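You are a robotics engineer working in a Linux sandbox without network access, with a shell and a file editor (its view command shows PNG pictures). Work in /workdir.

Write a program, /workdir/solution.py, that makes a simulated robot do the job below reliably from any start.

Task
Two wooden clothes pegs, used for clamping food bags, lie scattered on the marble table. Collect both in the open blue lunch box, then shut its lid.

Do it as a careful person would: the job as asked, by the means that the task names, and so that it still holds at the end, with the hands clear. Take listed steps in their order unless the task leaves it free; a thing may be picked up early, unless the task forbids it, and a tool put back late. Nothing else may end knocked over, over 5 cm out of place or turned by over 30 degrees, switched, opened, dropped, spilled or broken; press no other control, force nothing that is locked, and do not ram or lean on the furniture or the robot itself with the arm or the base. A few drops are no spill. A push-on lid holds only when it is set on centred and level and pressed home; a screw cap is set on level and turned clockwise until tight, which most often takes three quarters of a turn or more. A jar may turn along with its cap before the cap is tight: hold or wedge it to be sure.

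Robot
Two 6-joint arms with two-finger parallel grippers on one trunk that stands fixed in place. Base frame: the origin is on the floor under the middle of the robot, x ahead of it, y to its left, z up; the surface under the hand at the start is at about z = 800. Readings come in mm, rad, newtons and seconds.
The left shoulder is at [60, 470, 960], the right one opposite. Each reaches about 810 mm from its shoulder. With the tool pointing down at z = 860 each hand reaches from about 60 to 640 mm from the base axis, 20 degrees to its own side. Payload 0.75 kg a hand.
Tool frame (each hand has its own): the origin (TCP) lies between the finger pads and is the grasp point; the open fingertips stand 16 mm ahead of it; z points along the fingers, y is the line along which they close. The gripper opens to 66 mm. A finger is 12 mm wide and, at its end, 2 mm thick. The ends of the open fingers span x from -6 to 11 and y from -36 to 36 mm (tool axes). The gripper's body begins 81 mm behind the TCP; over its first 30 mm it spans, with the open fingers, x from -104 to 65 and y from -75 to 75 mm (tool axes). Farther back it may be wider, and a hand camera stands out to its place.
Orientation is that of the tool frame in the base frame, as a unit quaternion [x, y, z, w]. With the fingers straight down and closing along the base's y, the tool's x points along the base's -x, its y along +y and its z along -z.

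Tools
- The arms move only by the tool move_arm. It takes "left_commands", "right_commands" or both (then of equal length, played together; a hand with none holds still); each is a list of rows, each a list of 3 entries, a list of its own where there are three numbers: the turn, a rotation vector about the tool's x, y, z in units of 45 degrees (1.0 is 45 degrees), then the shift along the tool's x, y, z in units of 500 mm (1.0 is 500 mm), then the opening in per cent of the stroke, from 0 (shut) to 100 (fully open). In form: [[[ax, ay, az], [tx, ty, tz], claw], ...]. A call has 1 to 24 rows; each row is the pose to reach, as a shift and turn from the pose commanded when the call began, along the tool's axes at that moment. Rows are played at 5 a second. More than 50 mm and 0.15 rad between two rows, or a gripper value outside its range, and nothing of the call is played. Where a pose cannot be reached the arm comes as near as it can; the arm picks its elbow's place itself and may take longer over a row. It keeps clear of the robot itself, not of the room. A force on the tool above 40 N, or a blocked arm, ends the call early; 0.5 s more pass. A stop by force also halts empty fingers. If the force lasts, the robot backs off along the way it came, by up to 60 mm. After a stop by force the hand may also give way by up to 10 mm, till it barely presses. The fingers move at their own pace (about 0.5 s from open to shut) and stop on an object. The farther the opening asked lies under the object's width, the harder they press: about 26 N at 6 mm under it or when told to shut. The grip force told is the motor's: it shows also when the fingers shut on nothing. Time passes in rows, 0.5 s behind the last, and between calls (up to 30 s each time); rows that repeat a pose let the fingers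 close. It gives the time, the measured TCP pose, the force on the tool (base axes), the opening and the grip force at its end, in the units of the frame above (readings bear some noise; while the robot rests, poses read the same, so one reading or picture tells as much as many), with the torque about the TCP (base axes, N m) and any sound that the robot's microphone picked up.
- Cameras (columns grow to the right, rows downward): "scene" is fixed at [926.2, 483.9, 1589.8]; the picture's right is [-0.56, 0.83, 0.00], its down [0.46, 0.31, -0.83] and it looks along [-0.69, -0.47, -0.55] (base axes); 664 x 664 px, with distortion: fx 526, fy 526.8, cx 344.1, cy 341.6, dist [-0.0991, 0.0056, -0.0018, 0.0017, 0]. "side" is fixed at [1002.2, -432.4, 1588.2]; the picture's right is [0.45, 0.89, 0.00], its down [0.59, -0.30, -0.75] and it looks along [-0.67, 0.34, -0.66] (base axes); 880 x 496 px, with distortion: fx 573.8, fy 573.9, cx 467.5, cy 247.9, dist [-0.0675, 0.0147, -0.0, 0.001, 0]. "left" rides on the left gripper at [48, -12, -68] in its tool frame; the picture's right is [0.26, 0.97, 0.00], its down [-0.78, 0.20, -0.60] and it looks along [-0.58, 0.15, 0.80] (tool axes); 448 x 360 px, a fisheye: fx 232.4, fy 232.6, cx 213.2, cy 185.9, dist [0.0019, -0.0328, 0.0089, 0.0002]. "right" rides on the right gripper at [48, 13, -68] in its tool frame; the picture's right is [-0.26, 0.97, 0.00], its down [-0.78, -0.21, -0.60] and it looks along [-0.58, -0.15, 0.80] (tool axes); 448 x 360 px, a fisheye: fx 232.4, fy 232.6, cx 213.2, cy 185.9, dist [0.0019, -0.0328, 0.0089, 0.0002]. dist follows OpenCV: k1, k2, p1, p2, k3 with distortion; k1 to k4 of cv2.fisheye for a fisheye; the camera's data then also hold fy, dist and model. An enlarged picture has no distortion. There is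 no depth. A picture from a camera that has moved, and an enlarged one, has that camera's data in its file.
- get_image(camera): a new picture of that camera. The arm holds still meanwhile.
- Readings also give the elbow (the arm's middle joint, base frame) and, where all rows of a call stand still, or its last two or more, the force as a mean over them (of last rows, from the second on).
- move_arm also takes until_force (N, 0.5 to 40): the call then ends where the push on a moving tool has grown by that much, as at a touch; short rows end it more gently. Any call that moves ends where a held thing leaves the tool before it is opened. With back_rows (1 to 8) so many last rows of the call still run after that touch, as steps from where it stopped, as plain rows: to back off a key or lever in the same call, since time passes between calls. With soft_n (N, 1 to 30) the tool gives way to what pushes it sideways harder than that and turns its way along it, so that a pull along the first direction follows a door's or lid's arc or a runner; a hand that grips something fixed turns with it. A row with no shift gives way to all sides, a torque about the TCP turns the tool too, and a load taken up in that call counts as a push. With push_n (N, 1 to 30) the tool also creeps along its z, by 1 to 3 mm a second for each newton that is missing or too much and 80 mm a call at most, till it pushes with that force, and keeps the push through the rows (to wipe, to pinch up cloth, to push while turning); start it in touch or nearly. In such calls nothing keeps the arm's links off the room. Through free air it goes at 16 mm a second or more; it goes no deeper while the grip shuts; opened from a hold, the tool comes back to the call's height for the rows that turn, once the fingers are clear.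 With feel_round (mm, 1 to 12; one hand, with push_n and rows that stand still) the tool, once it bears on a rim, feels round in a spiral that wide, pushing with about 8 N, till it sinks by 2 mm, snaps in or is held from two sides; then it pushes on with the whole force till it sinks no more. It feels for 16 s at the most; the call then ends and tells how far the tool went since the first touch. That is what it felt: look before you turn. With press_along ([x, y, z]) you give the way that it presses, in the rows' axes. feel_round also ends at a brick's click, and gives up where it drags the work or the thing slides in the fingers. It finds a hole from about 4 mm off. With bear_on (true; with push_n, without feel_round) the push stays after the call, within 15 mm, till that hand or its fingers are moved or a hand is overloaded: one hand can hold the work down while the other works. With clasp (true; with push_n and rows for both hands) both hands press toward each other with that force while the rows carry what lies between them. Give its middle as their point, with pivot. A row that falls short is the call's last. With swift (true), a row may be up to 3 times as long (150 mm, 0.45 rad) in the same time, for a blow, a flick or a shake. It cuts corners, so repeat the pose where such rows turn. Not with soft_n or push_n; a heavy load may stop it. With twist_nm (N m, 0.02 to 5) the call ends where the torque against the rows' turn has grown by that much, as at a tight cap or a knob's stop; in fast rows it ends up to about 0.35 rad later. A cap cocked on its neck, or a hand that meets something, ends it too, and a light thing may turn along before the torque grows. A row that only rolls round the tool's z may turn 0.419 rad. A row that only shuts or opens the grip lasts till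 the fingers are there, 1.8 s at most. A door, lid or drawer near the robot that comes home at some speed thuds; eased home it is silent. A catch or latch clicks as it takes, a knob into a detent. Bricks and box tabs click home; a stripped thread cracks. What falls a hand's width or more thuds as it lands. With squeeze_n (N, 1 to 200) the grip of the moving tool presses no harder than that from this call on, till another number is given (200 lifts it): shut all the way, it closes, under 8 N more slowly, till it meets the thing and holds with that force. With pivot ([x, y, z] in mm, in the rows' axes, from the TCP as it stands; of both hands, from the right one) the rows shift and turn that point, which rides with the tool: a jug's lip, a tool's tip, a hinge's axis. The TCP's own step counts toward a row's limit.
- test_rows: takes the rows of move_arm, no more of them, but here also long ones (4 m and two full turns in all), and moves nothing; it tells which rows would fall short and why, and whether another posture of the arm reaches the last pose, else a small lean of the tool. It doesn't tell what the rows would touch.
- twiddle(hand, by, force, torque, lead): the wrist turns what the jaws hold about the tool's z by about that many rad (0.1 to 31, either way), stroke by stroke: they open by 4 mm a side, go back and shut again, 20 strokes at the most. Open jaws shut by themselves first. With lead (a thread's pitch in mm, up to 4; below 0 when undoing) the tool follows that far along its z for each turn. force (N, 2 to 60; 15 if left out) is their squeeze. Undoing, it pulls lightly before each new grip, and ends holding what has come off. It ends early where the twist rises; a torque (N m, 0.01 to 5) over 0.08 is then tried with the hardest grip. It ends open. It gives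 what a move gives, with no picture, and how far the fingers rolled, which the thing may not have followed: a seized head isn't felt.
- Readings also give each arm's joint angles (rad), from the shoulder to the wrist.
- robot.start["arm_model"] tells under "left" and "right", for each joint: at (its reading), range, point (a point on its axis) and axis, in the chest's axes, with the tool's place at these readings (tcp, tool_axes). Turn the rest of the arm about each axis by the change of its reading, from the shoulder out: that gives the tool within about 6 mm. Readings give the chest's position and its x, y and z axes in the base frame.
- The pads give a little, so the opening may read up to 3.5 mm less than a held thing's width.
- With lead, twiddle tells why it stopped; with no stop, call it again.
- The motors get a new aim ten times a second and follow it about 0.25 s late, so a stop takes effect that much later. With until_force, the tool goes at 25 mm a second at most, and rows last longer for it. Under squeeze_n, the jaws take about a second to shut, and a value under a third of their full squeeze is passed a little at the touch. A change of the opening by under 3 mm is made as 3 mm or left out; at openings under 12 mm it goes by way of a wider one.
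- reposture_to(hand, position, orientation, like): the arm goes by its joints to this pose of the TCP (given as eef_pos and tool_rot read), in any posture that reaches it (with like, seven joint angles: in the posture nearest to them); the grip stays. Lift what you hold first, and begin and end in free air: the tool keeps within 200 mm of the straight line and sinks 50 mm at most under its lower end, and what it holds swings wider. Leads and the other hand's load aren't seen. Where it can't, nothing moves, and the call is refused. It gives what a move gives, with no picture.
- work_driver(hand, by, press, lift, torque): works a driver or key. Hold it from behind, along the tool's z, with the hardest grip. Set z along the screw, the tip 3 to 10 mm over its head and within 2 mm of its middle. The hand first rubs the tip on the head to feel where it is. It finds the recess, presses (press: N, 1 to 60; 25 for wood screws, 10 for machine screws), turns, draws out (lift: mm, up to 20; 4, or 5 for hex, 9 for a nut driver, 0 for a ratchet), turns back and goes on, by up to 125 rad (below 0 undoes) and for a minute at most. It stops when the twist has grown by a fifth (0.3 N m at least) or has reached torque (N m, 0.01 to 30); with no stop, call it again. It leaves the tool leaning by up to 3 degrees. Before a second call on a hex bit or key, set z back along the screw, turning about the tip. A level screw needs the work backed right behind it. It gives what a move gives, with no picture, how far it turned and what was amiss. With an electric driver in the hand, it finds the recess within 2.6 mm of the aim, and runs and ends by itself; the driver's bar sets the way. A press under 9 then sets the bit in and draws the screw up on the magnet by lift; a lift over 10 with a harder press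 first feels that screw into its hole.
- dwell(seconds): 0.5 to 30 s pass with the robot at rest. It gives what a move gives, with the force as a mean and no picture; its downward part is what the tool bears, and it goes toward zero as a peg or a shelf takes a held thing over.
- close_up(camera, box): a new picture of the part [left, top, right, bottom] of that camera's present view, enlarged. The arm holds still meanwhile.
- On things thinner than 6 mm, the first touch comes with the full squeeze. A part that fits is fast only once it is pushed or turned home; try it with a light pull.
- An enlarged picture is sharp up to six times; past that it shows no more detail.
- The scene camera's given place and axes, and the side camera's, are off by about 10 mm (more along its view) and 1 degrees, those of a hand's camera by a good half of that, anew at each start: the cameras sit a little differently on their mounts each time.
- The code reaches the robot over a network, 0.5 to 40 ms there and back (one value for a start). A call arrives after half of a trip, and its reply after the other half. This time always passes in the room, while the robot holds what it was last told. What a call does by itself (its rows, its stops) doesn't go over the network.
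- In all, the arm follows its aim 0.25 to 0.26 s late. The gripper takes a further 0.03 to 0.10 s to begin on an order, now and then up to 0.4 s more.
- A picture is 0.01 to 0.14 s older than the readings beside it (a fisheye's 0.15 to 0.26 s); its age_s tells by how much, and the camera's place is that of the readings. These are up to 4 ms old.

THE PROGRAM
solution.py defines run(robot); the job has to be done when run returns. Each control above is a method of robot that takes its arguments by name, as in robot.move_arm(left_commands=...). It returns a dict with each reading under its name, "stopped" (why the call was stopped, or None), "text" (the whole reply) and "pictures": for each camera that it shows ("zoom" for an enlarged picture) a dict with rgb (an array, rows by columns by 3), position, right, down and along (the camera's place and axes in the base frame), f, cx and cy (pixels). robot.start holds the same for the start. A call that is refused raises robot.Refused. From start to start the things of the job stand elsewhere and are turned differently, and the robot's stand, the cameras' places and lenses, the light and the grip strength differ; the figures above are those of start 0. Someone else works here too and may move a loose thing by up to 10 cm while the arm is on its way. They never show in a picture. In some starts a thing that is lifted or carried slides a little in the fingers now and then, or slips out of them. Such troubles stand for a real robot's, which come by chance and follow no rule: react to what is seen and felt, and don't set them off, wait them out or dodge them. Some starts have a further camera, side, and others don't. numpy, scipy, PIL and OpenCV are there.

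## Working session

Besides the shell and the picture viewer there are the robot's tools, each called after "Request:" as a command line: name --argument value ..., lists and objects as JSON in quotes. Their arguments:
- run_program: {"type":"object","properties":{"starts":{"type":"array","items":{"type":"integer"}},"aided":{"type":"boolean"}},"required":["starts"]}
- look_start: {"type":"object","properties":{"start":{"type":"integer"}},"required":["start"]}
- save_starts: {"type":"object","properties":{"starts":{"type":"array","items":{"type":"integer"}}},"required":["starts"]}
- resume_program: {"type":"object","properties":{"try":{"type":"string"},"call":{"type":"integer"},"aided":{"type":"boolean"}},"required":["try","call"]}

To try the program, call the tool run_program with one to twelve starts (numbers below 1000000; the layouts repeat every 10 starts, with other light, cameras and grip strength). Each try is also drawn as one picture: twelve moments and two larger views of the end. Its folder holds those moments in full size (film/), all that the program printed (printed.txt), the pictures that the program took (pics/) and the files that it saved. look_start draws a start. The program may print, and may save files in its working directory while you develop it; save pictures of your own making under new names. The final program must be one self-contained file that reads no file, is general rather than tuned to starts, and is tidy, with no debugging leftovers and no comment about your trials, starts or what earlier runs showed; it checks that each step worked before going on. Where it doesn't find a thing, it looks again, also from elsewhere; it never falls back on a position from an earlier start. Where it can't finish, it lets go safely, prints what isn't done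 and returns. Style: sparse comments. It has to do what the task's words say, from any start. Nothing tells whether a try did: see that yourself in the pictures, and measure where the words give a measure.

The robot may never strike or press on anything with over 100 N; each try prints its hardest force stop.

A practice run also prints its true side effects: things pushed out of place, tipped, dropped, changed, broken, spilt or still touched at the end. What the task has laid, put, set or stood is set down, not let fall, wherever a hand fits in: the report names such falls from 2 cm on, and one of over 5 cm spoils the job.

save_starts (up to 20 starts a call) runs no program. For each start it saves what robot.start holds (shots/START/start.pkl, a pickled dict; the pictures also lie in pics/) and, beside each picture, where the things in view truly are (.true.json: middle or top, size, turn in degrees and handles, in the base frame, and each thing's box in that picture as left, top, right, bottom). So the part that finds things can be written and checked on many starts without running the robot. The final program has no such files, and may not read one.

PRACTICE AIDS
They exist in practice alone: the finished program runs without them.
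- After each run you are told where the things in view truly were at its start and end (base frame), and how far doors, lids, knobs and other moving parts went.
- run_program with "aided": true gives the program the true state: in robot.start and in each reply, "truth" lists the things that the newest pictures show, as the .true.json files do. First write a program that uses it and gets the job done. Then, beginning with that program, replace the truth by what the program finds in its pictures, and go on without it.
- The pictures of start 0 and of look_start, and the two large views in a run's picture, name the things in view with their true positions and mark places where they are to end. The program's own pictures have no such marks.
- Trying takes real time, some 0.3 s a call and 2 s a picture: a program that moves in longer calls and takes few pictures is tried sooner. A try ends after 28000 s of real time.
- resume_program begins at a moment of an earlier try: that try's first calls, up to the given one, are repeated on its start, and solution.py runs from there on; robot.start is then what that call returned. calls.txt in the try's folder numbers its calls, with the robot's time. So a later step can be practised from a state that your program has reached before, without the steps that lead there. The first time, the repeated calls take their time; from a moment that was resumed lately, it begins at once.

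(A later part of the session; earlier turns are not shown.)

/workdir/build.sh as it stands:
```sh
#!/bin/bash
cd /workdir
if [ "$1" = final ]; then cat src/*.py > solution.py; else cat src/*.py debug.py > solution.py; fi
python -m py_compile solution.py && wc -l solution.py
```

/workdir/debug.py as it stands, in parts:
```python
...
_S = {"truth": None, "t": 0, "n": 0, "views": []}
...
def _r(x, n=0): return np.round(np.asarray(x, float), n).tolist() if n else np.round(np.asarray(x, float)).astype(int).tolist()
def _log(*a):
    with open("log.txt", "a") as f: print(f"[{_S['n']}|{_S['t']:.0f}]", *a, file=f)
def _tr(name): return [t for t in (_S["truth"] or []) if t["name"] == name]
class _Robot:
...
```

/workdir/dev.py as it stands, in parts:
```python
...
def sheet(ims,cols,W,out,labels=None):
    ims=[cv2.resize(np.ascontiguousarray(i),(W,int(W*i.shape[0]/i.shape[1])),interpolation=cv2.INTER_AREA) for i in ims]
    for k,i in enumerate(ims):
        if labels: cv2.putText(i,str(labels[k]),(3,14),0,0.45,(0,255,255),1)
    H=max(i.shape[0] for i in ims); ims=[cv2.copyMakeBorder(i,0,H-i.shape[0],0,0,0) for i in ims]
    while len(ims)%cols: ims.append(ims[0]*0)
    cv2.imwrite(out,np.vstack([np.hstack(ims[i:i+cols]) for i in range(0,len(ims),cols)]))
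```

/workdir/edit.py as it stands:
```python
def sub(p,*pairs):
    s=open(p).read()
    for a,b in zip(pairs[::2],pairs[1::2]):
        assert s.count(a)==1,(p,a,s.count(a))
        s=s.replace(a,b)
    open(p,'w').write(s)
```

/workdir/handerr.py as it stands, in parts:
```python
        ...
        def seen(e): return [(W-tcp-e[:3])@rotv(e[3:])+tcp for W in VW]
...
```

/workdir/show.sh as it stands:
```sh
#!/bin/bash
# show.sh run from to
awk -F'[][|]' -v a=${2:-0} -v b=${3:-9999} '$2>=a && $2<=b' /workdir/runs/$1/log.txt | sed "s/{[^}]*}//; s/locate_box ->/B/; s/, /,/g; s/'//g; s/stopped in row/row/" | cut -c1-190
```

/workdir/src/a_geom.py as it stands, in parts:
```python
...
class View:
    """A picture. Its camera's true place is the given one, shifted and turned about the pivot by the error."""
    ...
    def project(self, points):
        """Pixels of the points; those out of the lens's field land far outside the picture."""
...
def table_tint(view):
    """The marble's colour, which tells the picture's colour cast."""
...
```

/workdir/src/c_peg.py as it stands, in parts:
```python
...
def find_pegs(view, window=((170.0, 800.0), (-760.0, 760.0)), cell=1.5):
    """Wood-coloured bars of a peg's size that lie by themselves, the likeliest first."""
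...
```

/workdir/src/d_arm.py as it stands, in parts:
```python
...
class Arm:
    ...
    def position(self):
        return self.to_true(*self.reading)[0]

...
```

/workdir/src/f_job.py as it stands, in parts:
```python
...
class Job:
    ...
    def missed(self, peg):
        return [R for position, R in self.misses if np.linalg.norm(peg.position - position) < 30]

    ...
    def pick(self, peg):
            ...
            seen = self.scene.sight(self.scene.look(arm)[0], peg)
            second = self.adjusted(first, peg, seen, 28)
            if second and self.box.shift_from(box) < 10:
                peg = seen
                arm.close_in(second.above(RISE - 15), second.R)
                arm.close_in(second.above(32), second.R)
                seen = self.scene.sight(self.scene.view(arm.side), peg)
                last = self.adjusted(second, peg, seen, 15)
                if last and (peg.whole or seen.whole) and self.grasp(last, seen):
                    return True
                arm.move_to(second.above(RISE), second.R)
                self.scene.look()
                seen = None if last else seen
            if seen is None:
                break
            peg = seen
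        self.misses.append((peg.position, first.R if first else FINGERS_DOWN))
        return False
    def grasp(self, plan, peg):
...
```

Request:
run_program --starts '[100,211,322,433,544,655,766,877,988,1099]'

```text
start 100: the program ran to its end; ended at 132 s after 105 calls; force stops 0; side effects: none; picture: runs/023_start100/film.png
truly, at the start (base frame, mm): clothes peg middle [404.0, -16.0, 805.0], turned 146.0 degrees; lunch box middle [334.0, -299.0, 821.0], turned 158.0 degrees; clothes peg middle [435.0, -495.0, 805.0], turned 129.0 degrees; lunch box lid middle [291.0, -403.0, 910.0], turned to 105.0 degrees (shut 0.0, open 105.0); dial middle [570.0, 420.0, 848.0], turned to 0.0 degrees (shut 0.0, open 355.0); kitchen timer middle [570.0, 420.0, 817.0], turned -102.0 degrees; banana middle [550.0, 580.0, 819.0], turned -78.0 degrees; lolly stick middle [564.0, -435.0, 821.0], turned -87.0 degrees; lolly stick middle [584.0, -435.0, 821.0], turned -92.0 degrees; lolly stick middle [605.0, -435.0, 821.0], turned -88.0 degrees; saucer middle [595.0, -435.0, 810.0], turned -90.0 degrees; lolly stick middle [626.0, -435.0, 821.0], turned -94.0 degrees; teaspoon middle [580.0, -570.0, 807.0], turned 5.0 degrees; milk jug middle [700.0, 610.0, 850.0], turned 110.0 degrees
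truly, at the end (base frame, mm): clothes peg middle [351.0, -299.0, 809.0], turned -25.0 degrees; lunch box middle [337.0, -293.0, 821.0], turned 158.0 degrees; lunch box lid middle [338.0, -291.0, 867.0], turned to -0.0 degrees (shut 0.0, open 105.0); banana middle [550.0, 580.0, 819.0], turned -78.0 degrees; dial middle [570.0, 420.0, 848.0], turned to 0.0 degrees (shut 0.0, open 355.0); lolly stick middle [564.0, -435.0, 821.0], turned -87.0 degrees; lolly stick middle [584.0, -435.0, 821.0], turned -92.0 degrees; kitchen timer middle [570.0, 420.0, 817.0], turned -102.0 degrees; teaspoon middle [580.0, -570.0, 807.0], turned 5.0 degrees; lolly stick middle [605.0, -435.0, 821.0], turned -88.0 degrees; saucer middle [595.0, -435.0, 810.0], turned -90.0 degrees; lolly stick middle [626.0, -435.0, 821.0], turned -94.0 degrees
truly, parts that move: lunch box lid turns from 0 (shut) to 105 (open) degrees: 105 at the start, -0 to 105 on the way, -0 at the end; dial turns from 0 (shut) to 355 (open) degrees: 0 at the start, 0 to 0 on the way, 0 at the end
Both pegs are in the lunch box and its lid is shut.

start 211: the program ran to its end; ended at 154 s after 121 calls; force stops 0; side effects: none; picture: runs/023_start211/film.png
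truly, at the start (base frame, mm): clothes peg middle [456.0, 343.0, 805.0], turned -41.0 degrees; lunch box middle [437.0, -56.0, 821.0], turned -7.0 degrees; clothes peg middle [465.0, -248.0, 805.0], turned 73.0 degrees; lunch box lid middle [451.0, 55.0, 910.0], turned to 105.0 degrees (shut 0.0, open 105.0)
truly, at the end (base frame, mm): clothes peg middle [403.0, -74.0, 809.0], turned -23.0 degrees; lunch box middle [437.0, -57.0, 821.0], turned -8.0 degrees; lunch box lid middle [437.0, -60.0, 867.0], turned to -0.0 degrees (shut 0.0, open 105.0); banana middle [650.0, 580.0, 819.0], turned -78.0 degrees
truly, parts that move: lunch box lid turns from 0 (shut) to 105 (open) degrees: 105 at the start, -0 to 105 on the way, -0 at the end; linen drawer slides from 0 (shut) to 340 (open) mm: 0 at the start, 0 to 0 on the way, 0 at the end; cutlery drawer slides from 0 (shut) to 340 (open) mm: 0 at the start, 0 to 0 on the way, 0 at the end; dial turns from 0 (shut) to 355 (open) degrees: 0 at the start, 0 to 0 on the way, 0 at the end
Both pegs are in the lunch box and its lid is shut.

start 322: the program ran to its end; ended at 157 s after 131 calls; force stops 0; side effects: none; picture: runs/023_start322/film.png
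truly, at the start (base frame, mm): clothes peg middle [445.0, 291.0, 805.0], turned -137.0 degrees; lunch box middle [411.0, -50.0, 821.0], turned -111.0 degrees; clothes peg middle [484.0, -251.0, 805.0], turned -37.0 degrees; lunch box lid middle [516.0, -90.0, 910.0], turned to 105.0 degrees (shut 0.0, open 105.0)
truly, at the end (base frame, mm): clothes peg middle [439.0, -14.0, 809.0], turned 100.0 degrees; lunch box middle [406.0, -49.0, 821.0], turned -111.0 degrees; clothes peg middle [397.0, -68.0, 809.0], turned 69.0 degrees; lunch box lid middle [403.0, -48.0, 867.0], turned to -0.0 degrees (shut 0.0, open 105.0); dial middle [620.0, 520.0, 848.0], turned to 0.0 degrees (shut 0.0, open 355.0); kitchen timer middle [620.0, 520.0, 817.0], turned -102.0 degrees; banana middle [600.0, 680.0, 819.0], turned -78.0 degrees
truly, parts that move: lunch box lid turns from 0 (shut) to 105 (open) degrees: 105 at the start, -0 to 105 on the way, -0 at the end; dial turns from 0 (shut) to 355 (open) degrees: 0 at the start, 0 to 0 on the way, 0 at the end; linen drawer slides from 0 (shut) to 340 (open) mm: 0 at the start, 0 to 0 on the way, 0 at the end
Both pegs are in the lunch box and its lid is shut.

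start 433: the program ran to its end; ended at 158 s after 121 calls; force stops 0; side effects: none; picture: runs/023_start433/film.png
truly, at the start (base frame, mm): clothes peg middle [386.0, 278.0, 805.0], turned 167.0 degrees; lunch box middle [346.0, 3.0, 821.0], turned 158.0 degrees; clothes peg middle [472.0, -180.0, 805.0], turned 158.0 degrees; lunch box lid middle [304.0, -101.0, 910.0], turned to 105.0 degrees (shut 0.0, open 105.0); lolly stick middle [564.0, -385.0, 821.0], turned -87.0 degrees; lolly stick middle [584.0, -385.0, 821.0], turned -92.0 degrees; ice lolly mould middle [654.0, -72.0, 813.0], turned -137.0 degrees; lolly stick middle [605.0, -385.0, 821.0], turned -88.0 degrees; saucer middle [595.0, -385.0, 810.0], turned -90.0 degrees
truly, at the end (base frame, mm): lunch box middle [342.0, 5.0, 821.0], turned 157.0 degrees; lunch box lid middle [343.0, 7.0, 867.0], turned to -0.0 degrees (shut 0.0, open 105.0); dial middle [570.0, 470.0, 848.0], turned to 0.0 degrees (shut 0.0, open 355.0); kitchen timer middle [570.0, 470.0, 817.0], turned -102.0 degrees; lolly stick middle [564.0, -385.0, 821.0], turned -87.0 degrees; teaspoon middle [580.0, -520.0, 807.0], turned 5.0 degrees; lolly stick middle [584.0, -385.0, 821.0], turned -92.0 degrees; lolly stick middle [605.0, -385.0, 821.0], turned -88.0 degrees; saucer middle [595.0, -385.0, 810.0], turned -90.0 degrees
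truly, parts that move: lunch box lid turns from 0 (shut) to 105 (open) degrees: 105 at the start, -0 to 105 on the way, -0 at the end; cutlery drawer slides from 0 (shut) to 340 (open) mm: 0 at the start, 0 to 0 on the way, 0 at the end; dial turns from 0 (shut) to 355 (open) degrees: 0 at the start, 0 to 0 on the way, 0 at the end
Both pegs are in the lunch box and its lid is shut.

start 544: the program ran to its end; ended at 177 s after 130 calls; force stops 0; side effects: none; picture: runs/023_start544/film.png
truly, at the start (base frame, mm): clothes peg middle [279.0, 256.0, 805.0], turned 171.0 degrees; lunch box middle [367.0, 106.0, 821.0], turned -146.0 degrees; clothes peg middle [456.0, -158.0, 805.0], turned 114.0 degrees; lunch box lid middle [430.0, 14.0, 910.0], turned to 105.0 degrees (shut 0.0, open 105.0)
truly, at the end (base frame, mm): lunch box middle [366.0, 103.0, 821.0], turned -145.0 degrees; lunch box lid middle [364.0, 105.0, 867.0], turned to -0.0 degrees (shut 0.0, open 105.0); dial middle [570.0, 520.0, 848.0], turned to 0.0 degrees (shut 0.0, open 355.0); kitchen timer middle [570.0, 520.0, 817.0], turned -102.0 degrees; banana middle [550.0, 680.0, 819.0], turned -78.0 degrees; teaspoon middle [580.0, -470.0, 807.0], turned 5.0 degrees; lolly stick middle [564.0, -335.0, 821.0], turned -87.0 degrees
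truly, parts that move: lunch box lid turns from 0 (shut) to 105 (open) degrees: 105 at the start, -0 to 105 on the way, -0 at the end; dial turns from 0 (shut) to 355 (open) degrees: 0 at the start, 0 to 0 on the way, 0 at the end
Both pegs are in the lunch box and its lid is shut.

start 655: the program ran to its end; ended at 215 s after 177 calls; force stops 0; side effects: none; picture: runs/023_start655/film.png
truly, at the start (base frame, mm): clothes peg middle [561.0, 273.0, 805.0], turned -91.0 degrees; lunch box middle [432.0, 150.0, 821.0], turned 93.0 degrees; clothes peg middle [460.0, -39.0, 805.0], turned -7.0 degrees; lunch box lid middle [320.0, 144.0, 910.0], turned to 105.0 degrees (shut 0.0, open 105.0); dial middle [620.0, 470.0, 848.0], turned to 0.0 degrees (shut 0.0, open 355.0)
truly, at the end (base frame, mm): lunch box middle [439.0, 149.0, 821.0], turned 93.0 degrees; lunch box lid middle [441.0, 149.0, 867.0], turned to -0.0 degrees (shut 0.0, open 105.0); dial middle [620.0, 470.0, 848.0], turned to 0.0 degrees (shut 0.0, open 355.0); banana middle [600.0, 630.0, 819.0], turned -78.0 degrees; kitchen timer middle [620.0, 470.0, 817.0], turned -102.0 degrees
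truly, parts that move: lunch box lid turns from 0 (shut) to 105 (open) degrees: 105 at the start, -0 to 105 on the way, -0 at the end; dial turns from 0 (shut) to 355 (open) degrees: 0 at the start, 0 to 0 on the way, 0 at the end; kitchen scale tare button slides from 0 (shut) to 2 (open) mm: -0 at the start, -0 to -0 on the way, -0 at the end; cutlery drawer slides from 0 (shut) to 340 (open) mm: 0 at the start, 0 to 0 on the way, 0 at the end
Both pegs are in the lunch box and its lid is shut.

start 766: the program ran to its end; ended at 149 s after 116 calls; force stops 0; side effects: none; picture: runs/023_start766/film.png
truly, at the start (base frame, mm): clothes peg middle [468.0, 72.0, 805.0], turned -23.0 degrees; lunch box middle [367.0, -124.0, 821.0], turned -50.0 degrees; clothes peg middle [289.0, -427.0, 805.0], turned 162.0 degrees; lunch box lid middle [452.0, -51.0, 910.0], turned to 105.0 degrees (shut 0.0, open 105.0); dial middle [570.0, 520.0, 848.0], turned to 0.0 degrees (shut 0.0, open 355.0); kitchen timer middle [570.0, 520.0, 817.0], turned -102.0 degrees; lolly stick middle [564.0, -335.0, 821.0], turned -87.0 degrees; lolly stick middle [584.0, -335.0, 821.0], turned -92.0 degrees; banana middle [550.0, 680.0, 819.0], turned -78.0 degrees; lolly stick middle [605.0, -335.0, 821.0], turned -88.0 degrees; saucer middle [595.0, -335.0, 810.0], turned -90.0 degrees; lolly stick middle [626.0, -335.0, 821.0], turned -94.0 degrees; teaspoon middle [580.0, -470.0, 807.0], turned 5.0 degrees; ramekin middle [730.0, 550.0, 823.0], turned -90.0 degrees
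truly, at the end (base frame, mm): clothes peg middle [318.0, -110.0, 809.0], turned -52.0 degrees; lunch box middle [366.0, -123.0, 821.0], turned -50.0 degrees; lunch box lid middle [364.0, -125.0, 867.0], turned to -0.0 degrees (shut 0.0, open 105.0); dial middle [570.0, 520.0, 848.0], turned to 0.0 degrees (shut 0.0, open 355.0); kitchen timer middle [570.0, 520.0, 817.0], turned -102.0 degrees; banana middle [550.0, 680.0, 819.0], turned -78.0 degrees; teaspoon middle [580.0, -470.0, 807.0], turned 5.0 degrees; lolly stick middle [564.0, -335.0, 821.0], turned -87.0 degrees; lolly stick middle [584.0, -335.0, 821.0], turned -92.0 degrees
truly, parts that move: lunch box lid turns from 0 (shut) to 105 (open) degrees: 105 at the start, -0 to 105 on the way, -0 at the end; dial turns from 0 (shut) to 355 (open) degrees: 0 at the start, 0 to 0 on the way, 0 at the end
Both pegs are in the lunch box and its lid is shut.

start 877: the program ran to its end; ended at 148 s after 118 calls; force stops 0; side effects: none; picture: runs/023_start877/film.png
truly, at the start (base frame, mm): clothes peg middle [537.0, 56.0, 805.0], turned 132.0 degrees; lunch box middle [439.0, -128.0, 821.0], turned 109.0 degrees; clothes peg middle [358.0, -337.0, 805.0], turned -176.0 degrees; lunch box lid middle [334.0, -165.0, 910.0], turned to 105.0 degrees (shut 0.0, open 105.0); dial middle [620.0, 420.0, 848.0], turned to 0.0 degrees (shut 0.0, open 355.0)
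truly, at the end (base frame, mm): clothes peg middle [430.0, -95.0, 809.0], turned -161.0 degrees; lunch box middle [439.0, -111.0, 821.0], turned 112.0 degrees; lunch box lid middle [441.0, -110.0, 867.0], turned to -0.0 degrees (shut 0.0, open 105.0); banana middle [600.0, 580.0, 819.0], turned -78.0 degrees; dial middle [620.0, 420.0, 848.0], turned to 0.0 degrees (shut 0.0, open 355.0); lolly stick middle [614.0, -435.0, 821.0], turned -87.0 degrees; kitchen timer middle [620.0, 420.0, 817.0], turned -102.0 degrees; lolly stick middle [634.0, -435.0, 821.0], turned -92.0 degrees
truly, parts that move: lunch box lid turns from 0 (shut) to 105 (open) degrees: 105 at the start, -0 to 105 on the way, -0 at the end; dial turns from 0 (shut) to 355 (open) degrees: 0 at the start, 0 to 0 on the way, 0 at the end; linen drawer slides from 0 (shut) to 340 (open) mm: 0 at the start, 0 to 0 on the way, 0 at the end; cutlery drawer slides from 0 (shut) to 340 (open) mm: 0 at the start, 0 to 0 on the way, 0 at the end
Both pegs are in the lunch box and its lid is shut.

start 988: the program ran to its end; ended at 173 s after 127 calls; force stops 0; side effects: none; picture: runs/023_start988/film.png
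truly, at the start (base frame, mm): clothes peg middle [432.0, 292.0, 805.0], turned -101.0 degrees; lunch box middle [421.0, 19.0, 821.0], turned 39.0 degrees; clothes peg middle [468.0, -217.0, 805.0], turned -51.0 degrees; lunch box lid middle [351.0, 106.0, 910.0], turned to 105.0 degrees (shut 0.0, open 105.0)
truly, at the end (base frame, mm): lunch box middle [419.0, 20.0, 821.0], turned 38.0 degrees; lunch box lid middle [421.0, 18.0, 867.0], turned to -0.0 degrees (shut 0.0, open 105.0); dial middle [620.0, 520.0, 848.0], turned to 0.0 degrees (shut 0.0, open 355.0); kitchen timer middle [620.0, 520.0, 817.0], turned -102.0 degrees; banana middle [600.0, 680.0, 819.0], turned -78.0 degrees; teaspoon middle [630.0, -470.0, 807.0], turned 5.0 degrees; lolly stick middle [614.0, -335.0, 821.0], turned -87.0 degrees
truly, parts that move: lunch box lid turns from 0 (shut) to 105 (open) degrees: 105 at the start, -0 to 105 on the way, -0 at the end; dial turns from 0 (shut) to 355 (open) degrees: 0 at the start, 0 to 0 on the way, 0 at the end
Both pegs are in the lunch box and its lid is shut.

start 1099: the program ran to its end; ended at 150 s after 123 calls; force stops 0; side effects: none; picture: runs/023_start1099/film.png
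truly, at the start (base frame, mm): clothes peg middle [380.0, 153.0, 805.0], turned -83.0 degrees; lunch box middle [465.0, -11.0, 821.0], turned -88.0 degrees; clothes peg middle [419.0, -174.0, 805.0], turned -11.0 degrees; lunch box lid middle [577.0, -8.0, 910.0], turned to 105.0 degrees (shut 0.0, open 105.0)
truly, at the end (base frame, mm): lunch box middle [502.0, -42.0, 821.0], turned -81.0 degrees; lunch box lid middle [499.0, -43.0, 867.0], turned to -0.0 degrees (shut 0.0, open 105.0); dial middle [620.0, 570.0, 848.0], turned to 0.0 degrees (shut 0.0, open 355.0); kitchen timer middle [620.0, 570.0, 817.0], turned -102.0 degrees; banana middle [600.0, 730.0, 819.0], turned -78.0 degrees
truly, parts that move: lunch box lid turns from 0 (shut) to 105 (open) degrees: 105 at the start, -0 to 105 on the way, -0 at the end; cutlery drawer slides from 0 (shut) to 340 (open) mm: 0 at the start, 0 to 0 on the way, 0 at the end; dial turns from 0 (shut) to 355 (open) degrees: 0 at the start, 0 to 0 on the way, 0 at the end; linen drawer slides from 0 (shut) to 340 (open) mm: 0 at the start, 0 to 0 on the way, 0 at the end
Both pegs are in the lunch box and its lid is shut.
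```

```bash
cd /workdir && export OMP_NUM_THREADS=1 && ls runs/023_start100/pics | grep png | tail -22 | tr '\n' ' '; ls runs/023_start100; cat runs/023_start100/printed.txt; tail -32 runs/023_start100/calls.txt | tr '\n' ';'
```

```text
052_scene.png 053_side.png 059_right.png 060_scene.png 061_side.png 065_right.png 078_right.png 079_scene.png 080_side.png 092_right.png 093_scene.png 094_side.png 099_right.png 100_scene.png 101_side.png 107_scene.png 108_side.png 111_right.png 112_scene.png 113_side.png 119_scene.png 120_side.png calls.txt
film
film.png
pics
printed.txt
solution.py
Both pegs are in the lunch box and its lid is shut.
74 92.3 s move_arm;75 93.8 s move_arm;76 95.9 s move_arm;77 98.0 s move_arm;78 99.0 s dwell;79 99.0 s get_image;80 99.1 s get_image;81 99.1 s get_image;82 102.5 s move_arm;83 105.4 s move_arm;84 106.5 s dwell;85 106.5 s get_image;86 106.5 s get_image;87 106.5 s get_image;88 108.5 s move_arm;89 109.9 s move_arm;90 113.8 s move_arm;91 115.1 s move_arm;92 115.1 s get_image;93 115.2 s get_image;94 119.4 s move_arm;95 120.4 s dwell;96 120.4 s get_image;97 120.5 s get_image;98 120.5 s get_image;99 123.0 s move_arm;100 124.3 s move_arm;101 126.7 s move_arm;102 128.6 s move_arm;103 128.7 s get_image;104 128.7 s get_image;105 132.2 s move_arm;
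```

View /workdir/runs/023_start1099/film.png

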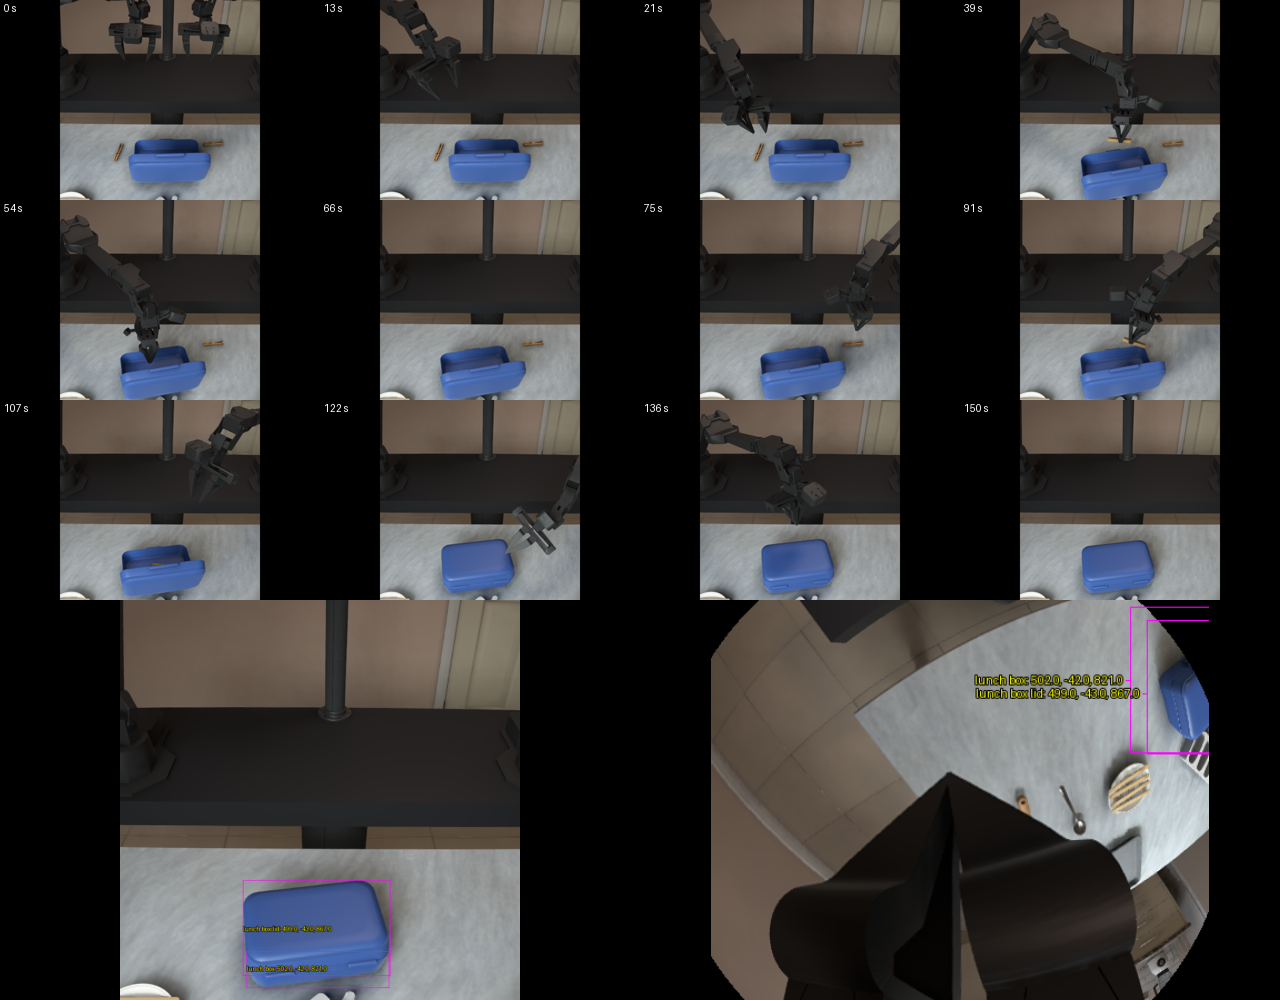

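```bash
cd /workdir && export OMP_NUM_THREADS=1 && cat > proof.py <<'EOF'
from dev import *
import os
ims=[];lab=[]
for r in sorted(glob.glob(f'runs/{sys.argv[1]}_*'),key=lambda r:int(r.split('start')[1])):
    hand=[f for f in sorted(glob.glob(r+'/pics/*.png')) if f.endswith(('left.png','right.png'))]
    k=int(sys.argv[2]) if len(sys.argv)>2 else -3
    a=cv2.imread(hand[k])[20:300,60:400]; e=cv2.imread(sorted(glob.glob(r+'/film/*'))[-1])
    e=cv2.resize(e,(280,280),interpolation=cv2.INTER_AREA)
    ims.append(np.hstack([a,e])); lab.append(r.split('start')[1]+' '+os.path.basename(hand[k])[:5])
sheet(ims,3,470,'/tmp/proof.png',lab)
EOF
python proof.py 023; python - <<'EOF'
from dev import *
import os
fs=[f for f in sorted(glob.glob('runs/023_start1099/pics/*.png')) if 10<int(os.path.basename(f)[:3])<42 and 'side' not in f]
print([os.path.basename(f) for f in fs])
sheet([cv2.imread(f) if 'scene' not in f else cv2.imread(f)[200:560,110:560] for f in fs],4,300,'/tmp/v.png',[os.path.basename(f) for f in fs])
EOF
```

```text
['011_right.png', '012_scene.png', '018_right.png', '019_scene.png', '024_right.png', '036_right.png', '037_scene.png', '041_right.png']
```

View /tmp/proof.png

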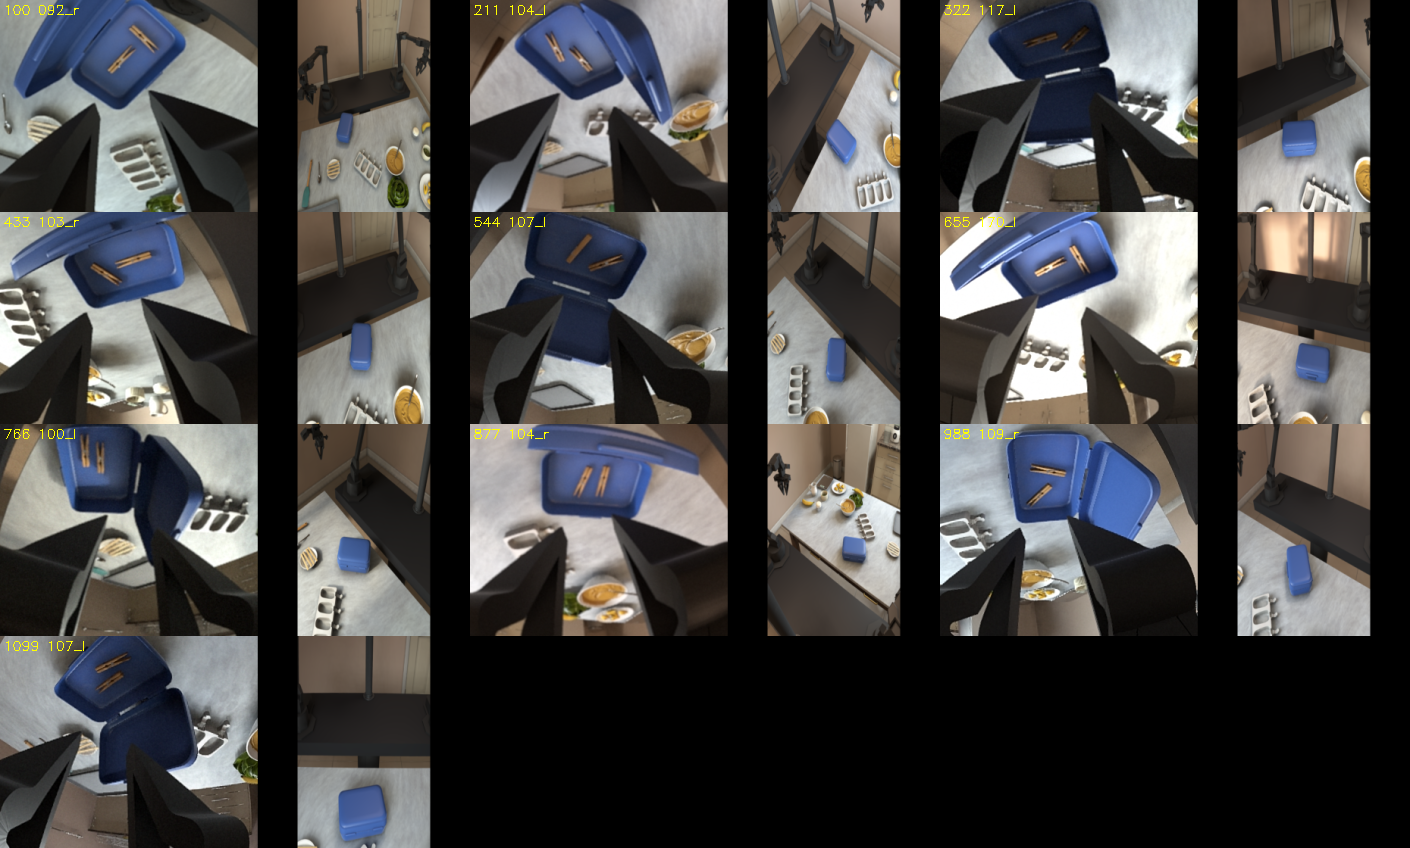

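View /tmp/v.png

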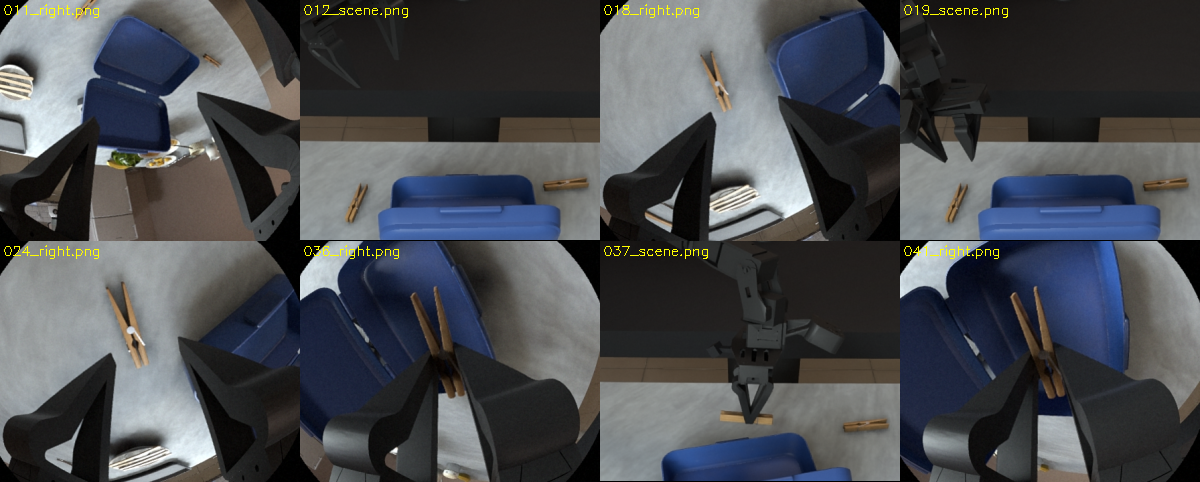

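```bash
cd /workdir && cp solution.py /tmp/final_v1.py && ./build.sh && cat >> solution.py <<'EOF'
_call = _Robot.__getattr__
def _ga(s, name):
    f = _call(s, name)
    def call(**kw):
        b0 = _tr("lunch box"); r = f(**kw); b1 = _tr("lunch box")
        if b1:
            last = _S.get("box"); _S["box"] = b1[0]["centre"]
            if last and np.linalg.norm(np.subtract(last, _S["box"])) > 2.5: _log("BOXMOVED", last, _S["box"], name, {k: _r(v) for k, v in r.items() if k.endswith(("eef_pos", "_force")) and np.ndim(v)})
        return r
    return call
_Robot.__getattr__ = _ga
EOF
```

```text
1527 solution.py
```

Request:
run_program --starts '[1099,655,877]' --aided true

```text
start 1099: the program ran to its end; ended at 147 s after 114 calls; force stops 0; side effects: none; picture: runs/024_start1099/film.png
truly, at the start (base frame, mm): clothes peg middle [380.0, 153.0, 805.0], turned -83.0 degrees; lunch box middle [465.0, -11.0, 821.0], turned -88.0 degrees; clothes peg middle [419.0, -174.0, 805.0], turned -11.0 degrees; lunch box lid middle [577.0, -8.0, 910.0], turned to 105.0 degrees (shut 0.0, open 105.0)
truly, at the end (base frame, mm): clothes peg middle [462.0, 37.0, 809.0], turned -162.0 degrees; lunch box middle [466.0, -10.0, 821.0], turned -88.0 degrees; clothes peg middle [473.0, -32.0, 809.0], turned 87.0 degrees; lunch box lid middle [464.0, -10.0, 867.0], turned to -0.0 degrees (shut 0.0, open 105.0); dial middle [620.0, 570.0, 848.0], turned to 0.0 degrees (shut 0.0, open 355.0); kitchen timer middle [620.0, 570.0, 817.0], turned -102.0 degrees; banana middle [600.0, 730.0, 819.0], turned -78.0 degrees
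truly, parts that move: lunch box lid turns from 0 (shut) to 105 (open) degrees: 105 at the start, -0 to 105 on the way, -0 at the end; cutlery drawer slides from 0 (shut) to 340 (open) mm: 0 at the start, 0 to 0 on the way, 0 at the end; dial turns from 0 (shut) to 355 (open) degrees: 0 at the start, 0 to 0 on the way, 0 at the end; linen drawer slides from 0 (shut) to 340 (open) mm: 0 at the start, 0 to 0 on the way, 0 at the end
Both pegs are in the lunch box and its lid is shut.

start 655: the program ran to its end; ended at 137 s after 110 calls; force stops 0; side effects: none; picture: runs/024_start655/film.png
truly, at the start (base frame, mm): clothes peg middle [561.0, 273.0, 805.0], turned -91.0 degrees; lunch box middle [432.0, 150.0, 821.0], turned 93.0 degrees; clothes peg middle [460.0, -39.0, 805.0], turned -7.0 degrees; lunch box lid middle [320.0, 144.0, 910.0], turned to 105.0 degrees (shut 0.0, open 105.0); dial middle [620.0, 470.0, 848.0], turned to 0.0 degrees (shut 0.0, open 355.0)
truly, at the end (base frame, mm): lunch box middle [439.0, 146.0, 821.0], turned 93.0 degrees; lunch box lid middle [442.0, 146.0, 867.0], turned to -0.0 degrees (shut 0.0, open 105.0); banana middle [600.0, 630.0, 819.0], turned -78.0 degrees; dial middle [620.0, 470.0, 848.0], turned to 0.0 degrees (shut 0.0, open 355.0); kitchen timer middle [620.0, 470.0, 817.0], turned -102.0 degrees
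truly, parts that move: lunch box lid turns from 0 (shut) to 105 (open) degrees: 105 at the start, -0 to 105 on the way, -0 at the end; dial turns from 0 (shut) to 355 (open) degrees: 0 at the start, 0 to 0 on the way, 0 at the end; kitchen scale tare button slides from 0 (shut) to 2 (open) mm: -0 at the start, -0 to -0 on the way, -0 at the end; cutlery drawer slides from 0 (shut) to 340 (open) mm: 0 at the start, 0 to 0 on the way, 0 at the end
Both pegs are in the lunch box and its lid is shut.

start 877: the program ran to its end; ended at 149 s after 119 calls; force stops 0; side effects: none; picture: runs/024_start877/film.png
truly, at the start (base frame, mm): clothes peg middle [537.0, 56.0, 805.0], turned 132.0 degrees; lunch box middle [439.0, -128.0, 821.0], turned 109.0 degrees; clothes peg middle [358.0, -337.0, 805.0], turned -176.0 degrees; lunch box lid middle [334.0, -165.0, 910.0], turned to 105.0 degrees (shut 0.0, open 105.0); dial middle [620.0, 420.0, 848.0], turned to 0.0 degrees (shut 0.0, open 355.0)
truly, at the end (base frame, mm): clothes peg middle [432.0, -100.0, 809.0], turned -162.0 degrees; lunch box middle [436.0, -114.0, 821.0], turned 111.0 degrees; lunch box lid middle [439.0, -113.0, 867.0], turned to -0.0 degrees (shut 0.0, open 105.0); banana middle [600.0, 580.0, 819.0], turned -78.0 degrees; dial middle [620.0, 420.0, 848.0], turned to 0.0 degrees (shut 0.0, open 355.0); lolly stick middle [614.0, -435.0, 821.0], turned -87.0 degrees; kitchen timer middle [620.0, 420.0, 817.0], turned -102.0 degrees; lolly stick middle [634.0, -435.0, 821.0], turned -92.0 degrees; teaspoon middle [630.0, -570.0, 807.0], turned 5.0 degrees
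truly, parts that move: lunch box lid turns from 0 (shut) to 105 (open) degrees: 105 at the start, -0 to 105 on the way, -0 at the end; dial turns from 0 (shut) to 355 (open) degrees: 0 at the start, 0 to 0 on the way, 0 at the end; linen drawer slides from 0 (shut) to 340 (open) mm: 0 at the start, 0 to 0 on the way, 0 at the end; cutlery drawer slides from 0 (shut) to 340 (open) mm: 0 at the start, 0 to 0 on the way, 0 at the end
Both pegs are in the lunch box and its lid is shut.
```

```bash
cd /workdir && export OMP_NUM_THREADS=1 && cp /tmp/final_v1.py solution.py && python brief.py 024 && for s in 877 655 1099; do echo == $s; ./show.sh 024_start$s | grep -E "BOXMOVED|approach|set_down \(" | cut -c1-110; done; python - <<'EOF'
from dev import *
import os
fs=[f for f in sorted(glob.glob('runs/023_start655/pics/*.png')) if f.endswith(('left.png','right.png')) and int(os.path.basename(f)[:3])>0]
sheet([cv2.imread(f) for f in fs],7,190,'/tmp/v.png',[os.path.basename(f)[:5] for f in fs])
EOF
```

```text
1099 | c4.5 t5 Gr11.0 P(c1.7,g26) t0 N(1,1332) | c4.9 t0 Gl11.0 P(c5.5,g20) t-4 N(2,2652) | Ar10.5 | Ar0.5 click t-1
655 | c3.3 t-1 Gl11.2 P(c2.2,g23) t-5 N(1,1376) | c13.3 t1 Gl11.2 P(c4.3,g23) t-9 N(2,2728) | Al0.4 | Al0.3 click t-9
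877 | c11.9 t-1 Gl11.0 P(c13.1,g11) t-6 N(1,1668) find0.89 | c5.4 t1 Gr11.0 P(c2.8,g22) t-7 N(2,2600) | Ar0.5 | Ar0.3 t-2 click
== 877
[38|45] set_down (left [448,-82,828] c13.1 tilt32 roll31,[26,-6,28],11)
[42|52] BOXMOVED [439.0,-128.0,821.0] [442.0,-132.0,821.0] move_arm 
[43|54] BOXMOVED [442.0,-132.0,821.0] [441.0,-128.0,822.0] move_arm 
[44|57] BOXMOVED [441.0,-128.0,822.0] [435.0,-117.0,821.0] move_arm 
[77|92] set_down (right [467,-136,826] c2.8 tilt8 roll1,[-40,-4,26],22)
[95|115] approach -> right [288,-154,948] c0.5 tilt42 roll35
[107|130] approach -> right [486,-82,893] c0.3 tilt8 roll2
== 655
[32|40] set_down (left [440,131,825] c2.2 tilt8 roll8,[-24,1,25],23)
[37|48] BOXMOVED [432.0,149.0,822.0] [436.0,149.0,822.0] move_arm 
[70|82] set_down (left [444,200,832] c4.3 tilt8 roll8,[46,-5,32],23)
[91|109] approach -> left [281,134,949] c0.4 tilt42 roll33
[103|123] approach -> left [490,177,893] c0.3 tilt0 roll0
== 1099
[32|39] set_down (right [460,-18,827] c1.7 tilt16 roll16,[19,12,27],26)
[75|88] set_down (left [441,43,830] c5.5 tilt16 roll4,[-42,-6,30],20)
[95|117] approach -> right [647,-79,917] c10.5 tilt55 roll37
[106|133] approach -> right [409,-26,893] c0.5 tilt8 roll2
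```

View /tmp/v.png

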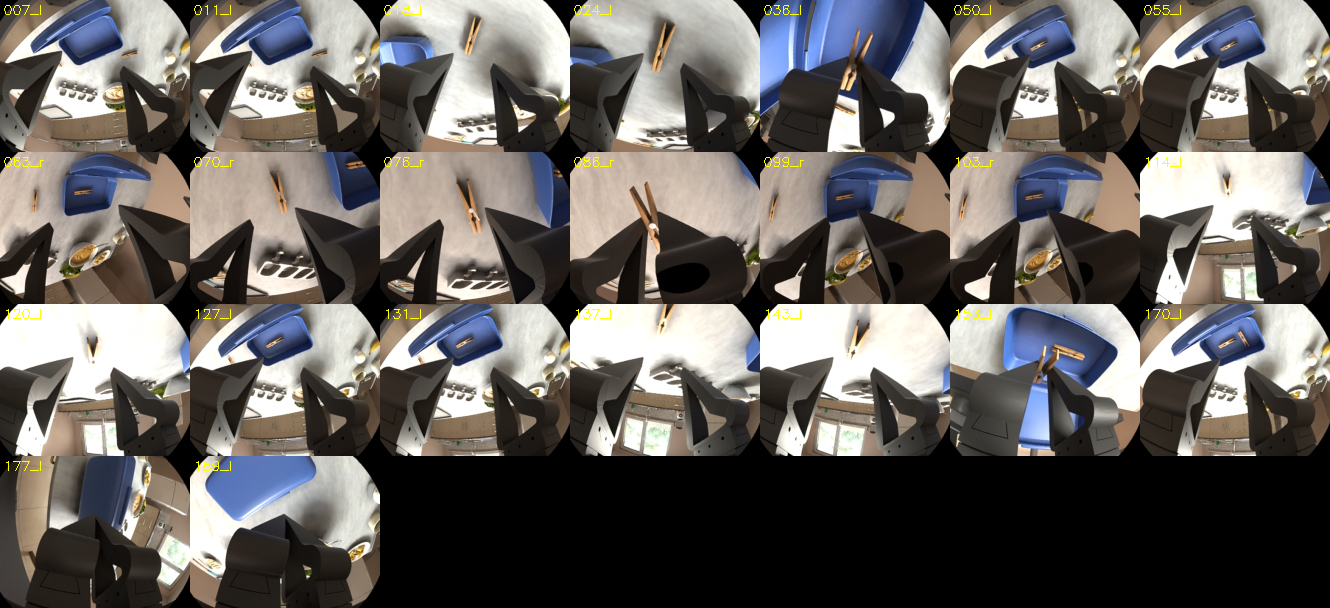

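```bash
cd /workdir && export OMP_NUM_THREADS=1 && cat runs/023_start655/pics/120_left.json | head -c 600; echo; cat > t_over.py <<'EOF'
from dev import *
import json
def load(f):
    d=json.load(open(f[:-4]+'.json')); d={k:(np.array(v) if isinstance(v,list) else v) for k,v in d.items()}; d['rgb']=cv2.imread(f)[:,:,::-1].copy()
    cam=f[:-4].split('_')[-1]; return View(cam,d,d['position'])
if __name__=='__main__':
    ims=[]
    for n in (114,120,137,143):
        v=load(f'runs/023_start655/pics/{n}_left.png'); ps=find_pegs(v,((250,650),(-300,150)),1.0)
        print(n,table_tint(v).round(2),[(p.position[:2].round().tolist(),round(p.length),round(p.likeness,2),bool(p.whole)) for p in ps[:3]])
        px=v.project(ps[0].position); ims.append(cv2.getRectSubPix(v.rgb[:,:,::-1].copy(),(110,110),tuple(px.tolist())))
    sheet(ims,4,300,'/tmp/v.png')
EOF
python t_over.py
```

```text
{"position": [329.4, -61.3, 876.5], "right": [0.4765, 0.8695, 0.1301], "down": [0.1719, -0.2372, 0.9562], "along": [0.8623, -0.4332, -0.2625], "f": 232.4, "cx": 213.2, "cy": 185.9, "fy": 232.6, "dist": [0.0019, -0.0328, 0.0089, 0.0002], "model": "fisheye", "age_s": 0.239}
114 [1.04 1.01 0.95] [([426.0, -98.0], 28, np.float64(0.3), False)]
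120 [1.05 1.01 0.95] [([422.0, -99.0], 27, np.float64(0.19), False)]
137 [1.03 1.01 0.97] [([444.0, -105.0], 56, 0.17, False)]
143 [1.02 1.   0.97] [([423.0, -98.0], 32, np.float64(0.3), False)]
```

View /tmp/v.png

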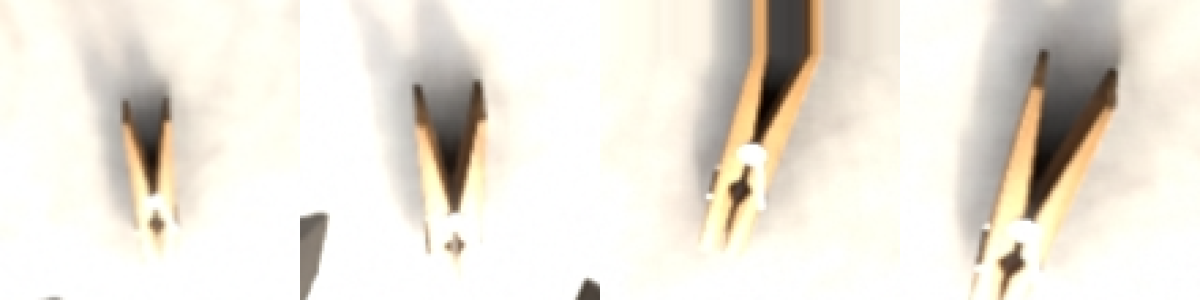

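```bash
cd /workdir && python - <<'EOF'
from edit import sub
sub('src/f_job.py','''                if last and (peg.whole or seen.whole) and self.grasp(last, seen):
''','''                # glare may never show all of the peg: at a second go, a part of it will do
                if last and (peg.whole or seen.whole or self.missed(peg)) and self.grasp(last, seen):
''')
EOF
./build.sh final && cp solution.py /tmp/final_v2.py && awk 'length>120' solution.py | wc -l && grep -n "def pick" -A34 solution.py
```

```text
1454 solution.py
0
1268:    def pick(self, peg):
1269-        """Come down on the peg in steps, looking between them. Tells whether it is held."""
1270-        for _ in range(4):
1271-            first = self.choose_grasp(peg)
1272-            if (first is None or first.cost > 30) and not self.nudged and self.nudge_box(peg):
1273-                continue
1274-            if first is None:
1275-                break
1276-            arm = first.arm
1277-            self.take_turn(arm)
1278-            box = self.box
1279-            arm.grip(first.width)
1280-            arm.travel(box, first.above(RISE), first.R)
1281-            seen = self.scene.sight(self.scene.look(arm)[0], peg)
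1282-            second = self.adjusted(first, peg, seen, 28)
1283-            if second and self.box.shift_from(box) < 10:
1284-                peg = seen
1285-                arm.close_in(second.above(RISE - 15), second.R)
1286-                arm.close_in(second.above(32), second.R)
1287-                seen = self.scene.sight(self.scene.view(arm.side), peg)
1288-                last = self.adjusted(second, peg, seen, 15)
1289-                # glare may never show all of the peg: at a second go, a part of it will do
1290-                if last and (peg.whole or seen.whole or self.missed(peg)) and self.grasp(last, seen):
1291-                    return True
1292-                arm.move_to(second.above(RISE), second.R)
1293-                self.scene.look()
1294-                seen = None if last else seen
1295-            if seen is None:
1296-                break
1297-            peg = seen
1298-        self.misses.append((peg.position, first.R if first else FINGERS_DOWN))
1299-        return False
1300-
1301-    def grasp(self, plan, peg):
1302-        arm = plan.arm
```

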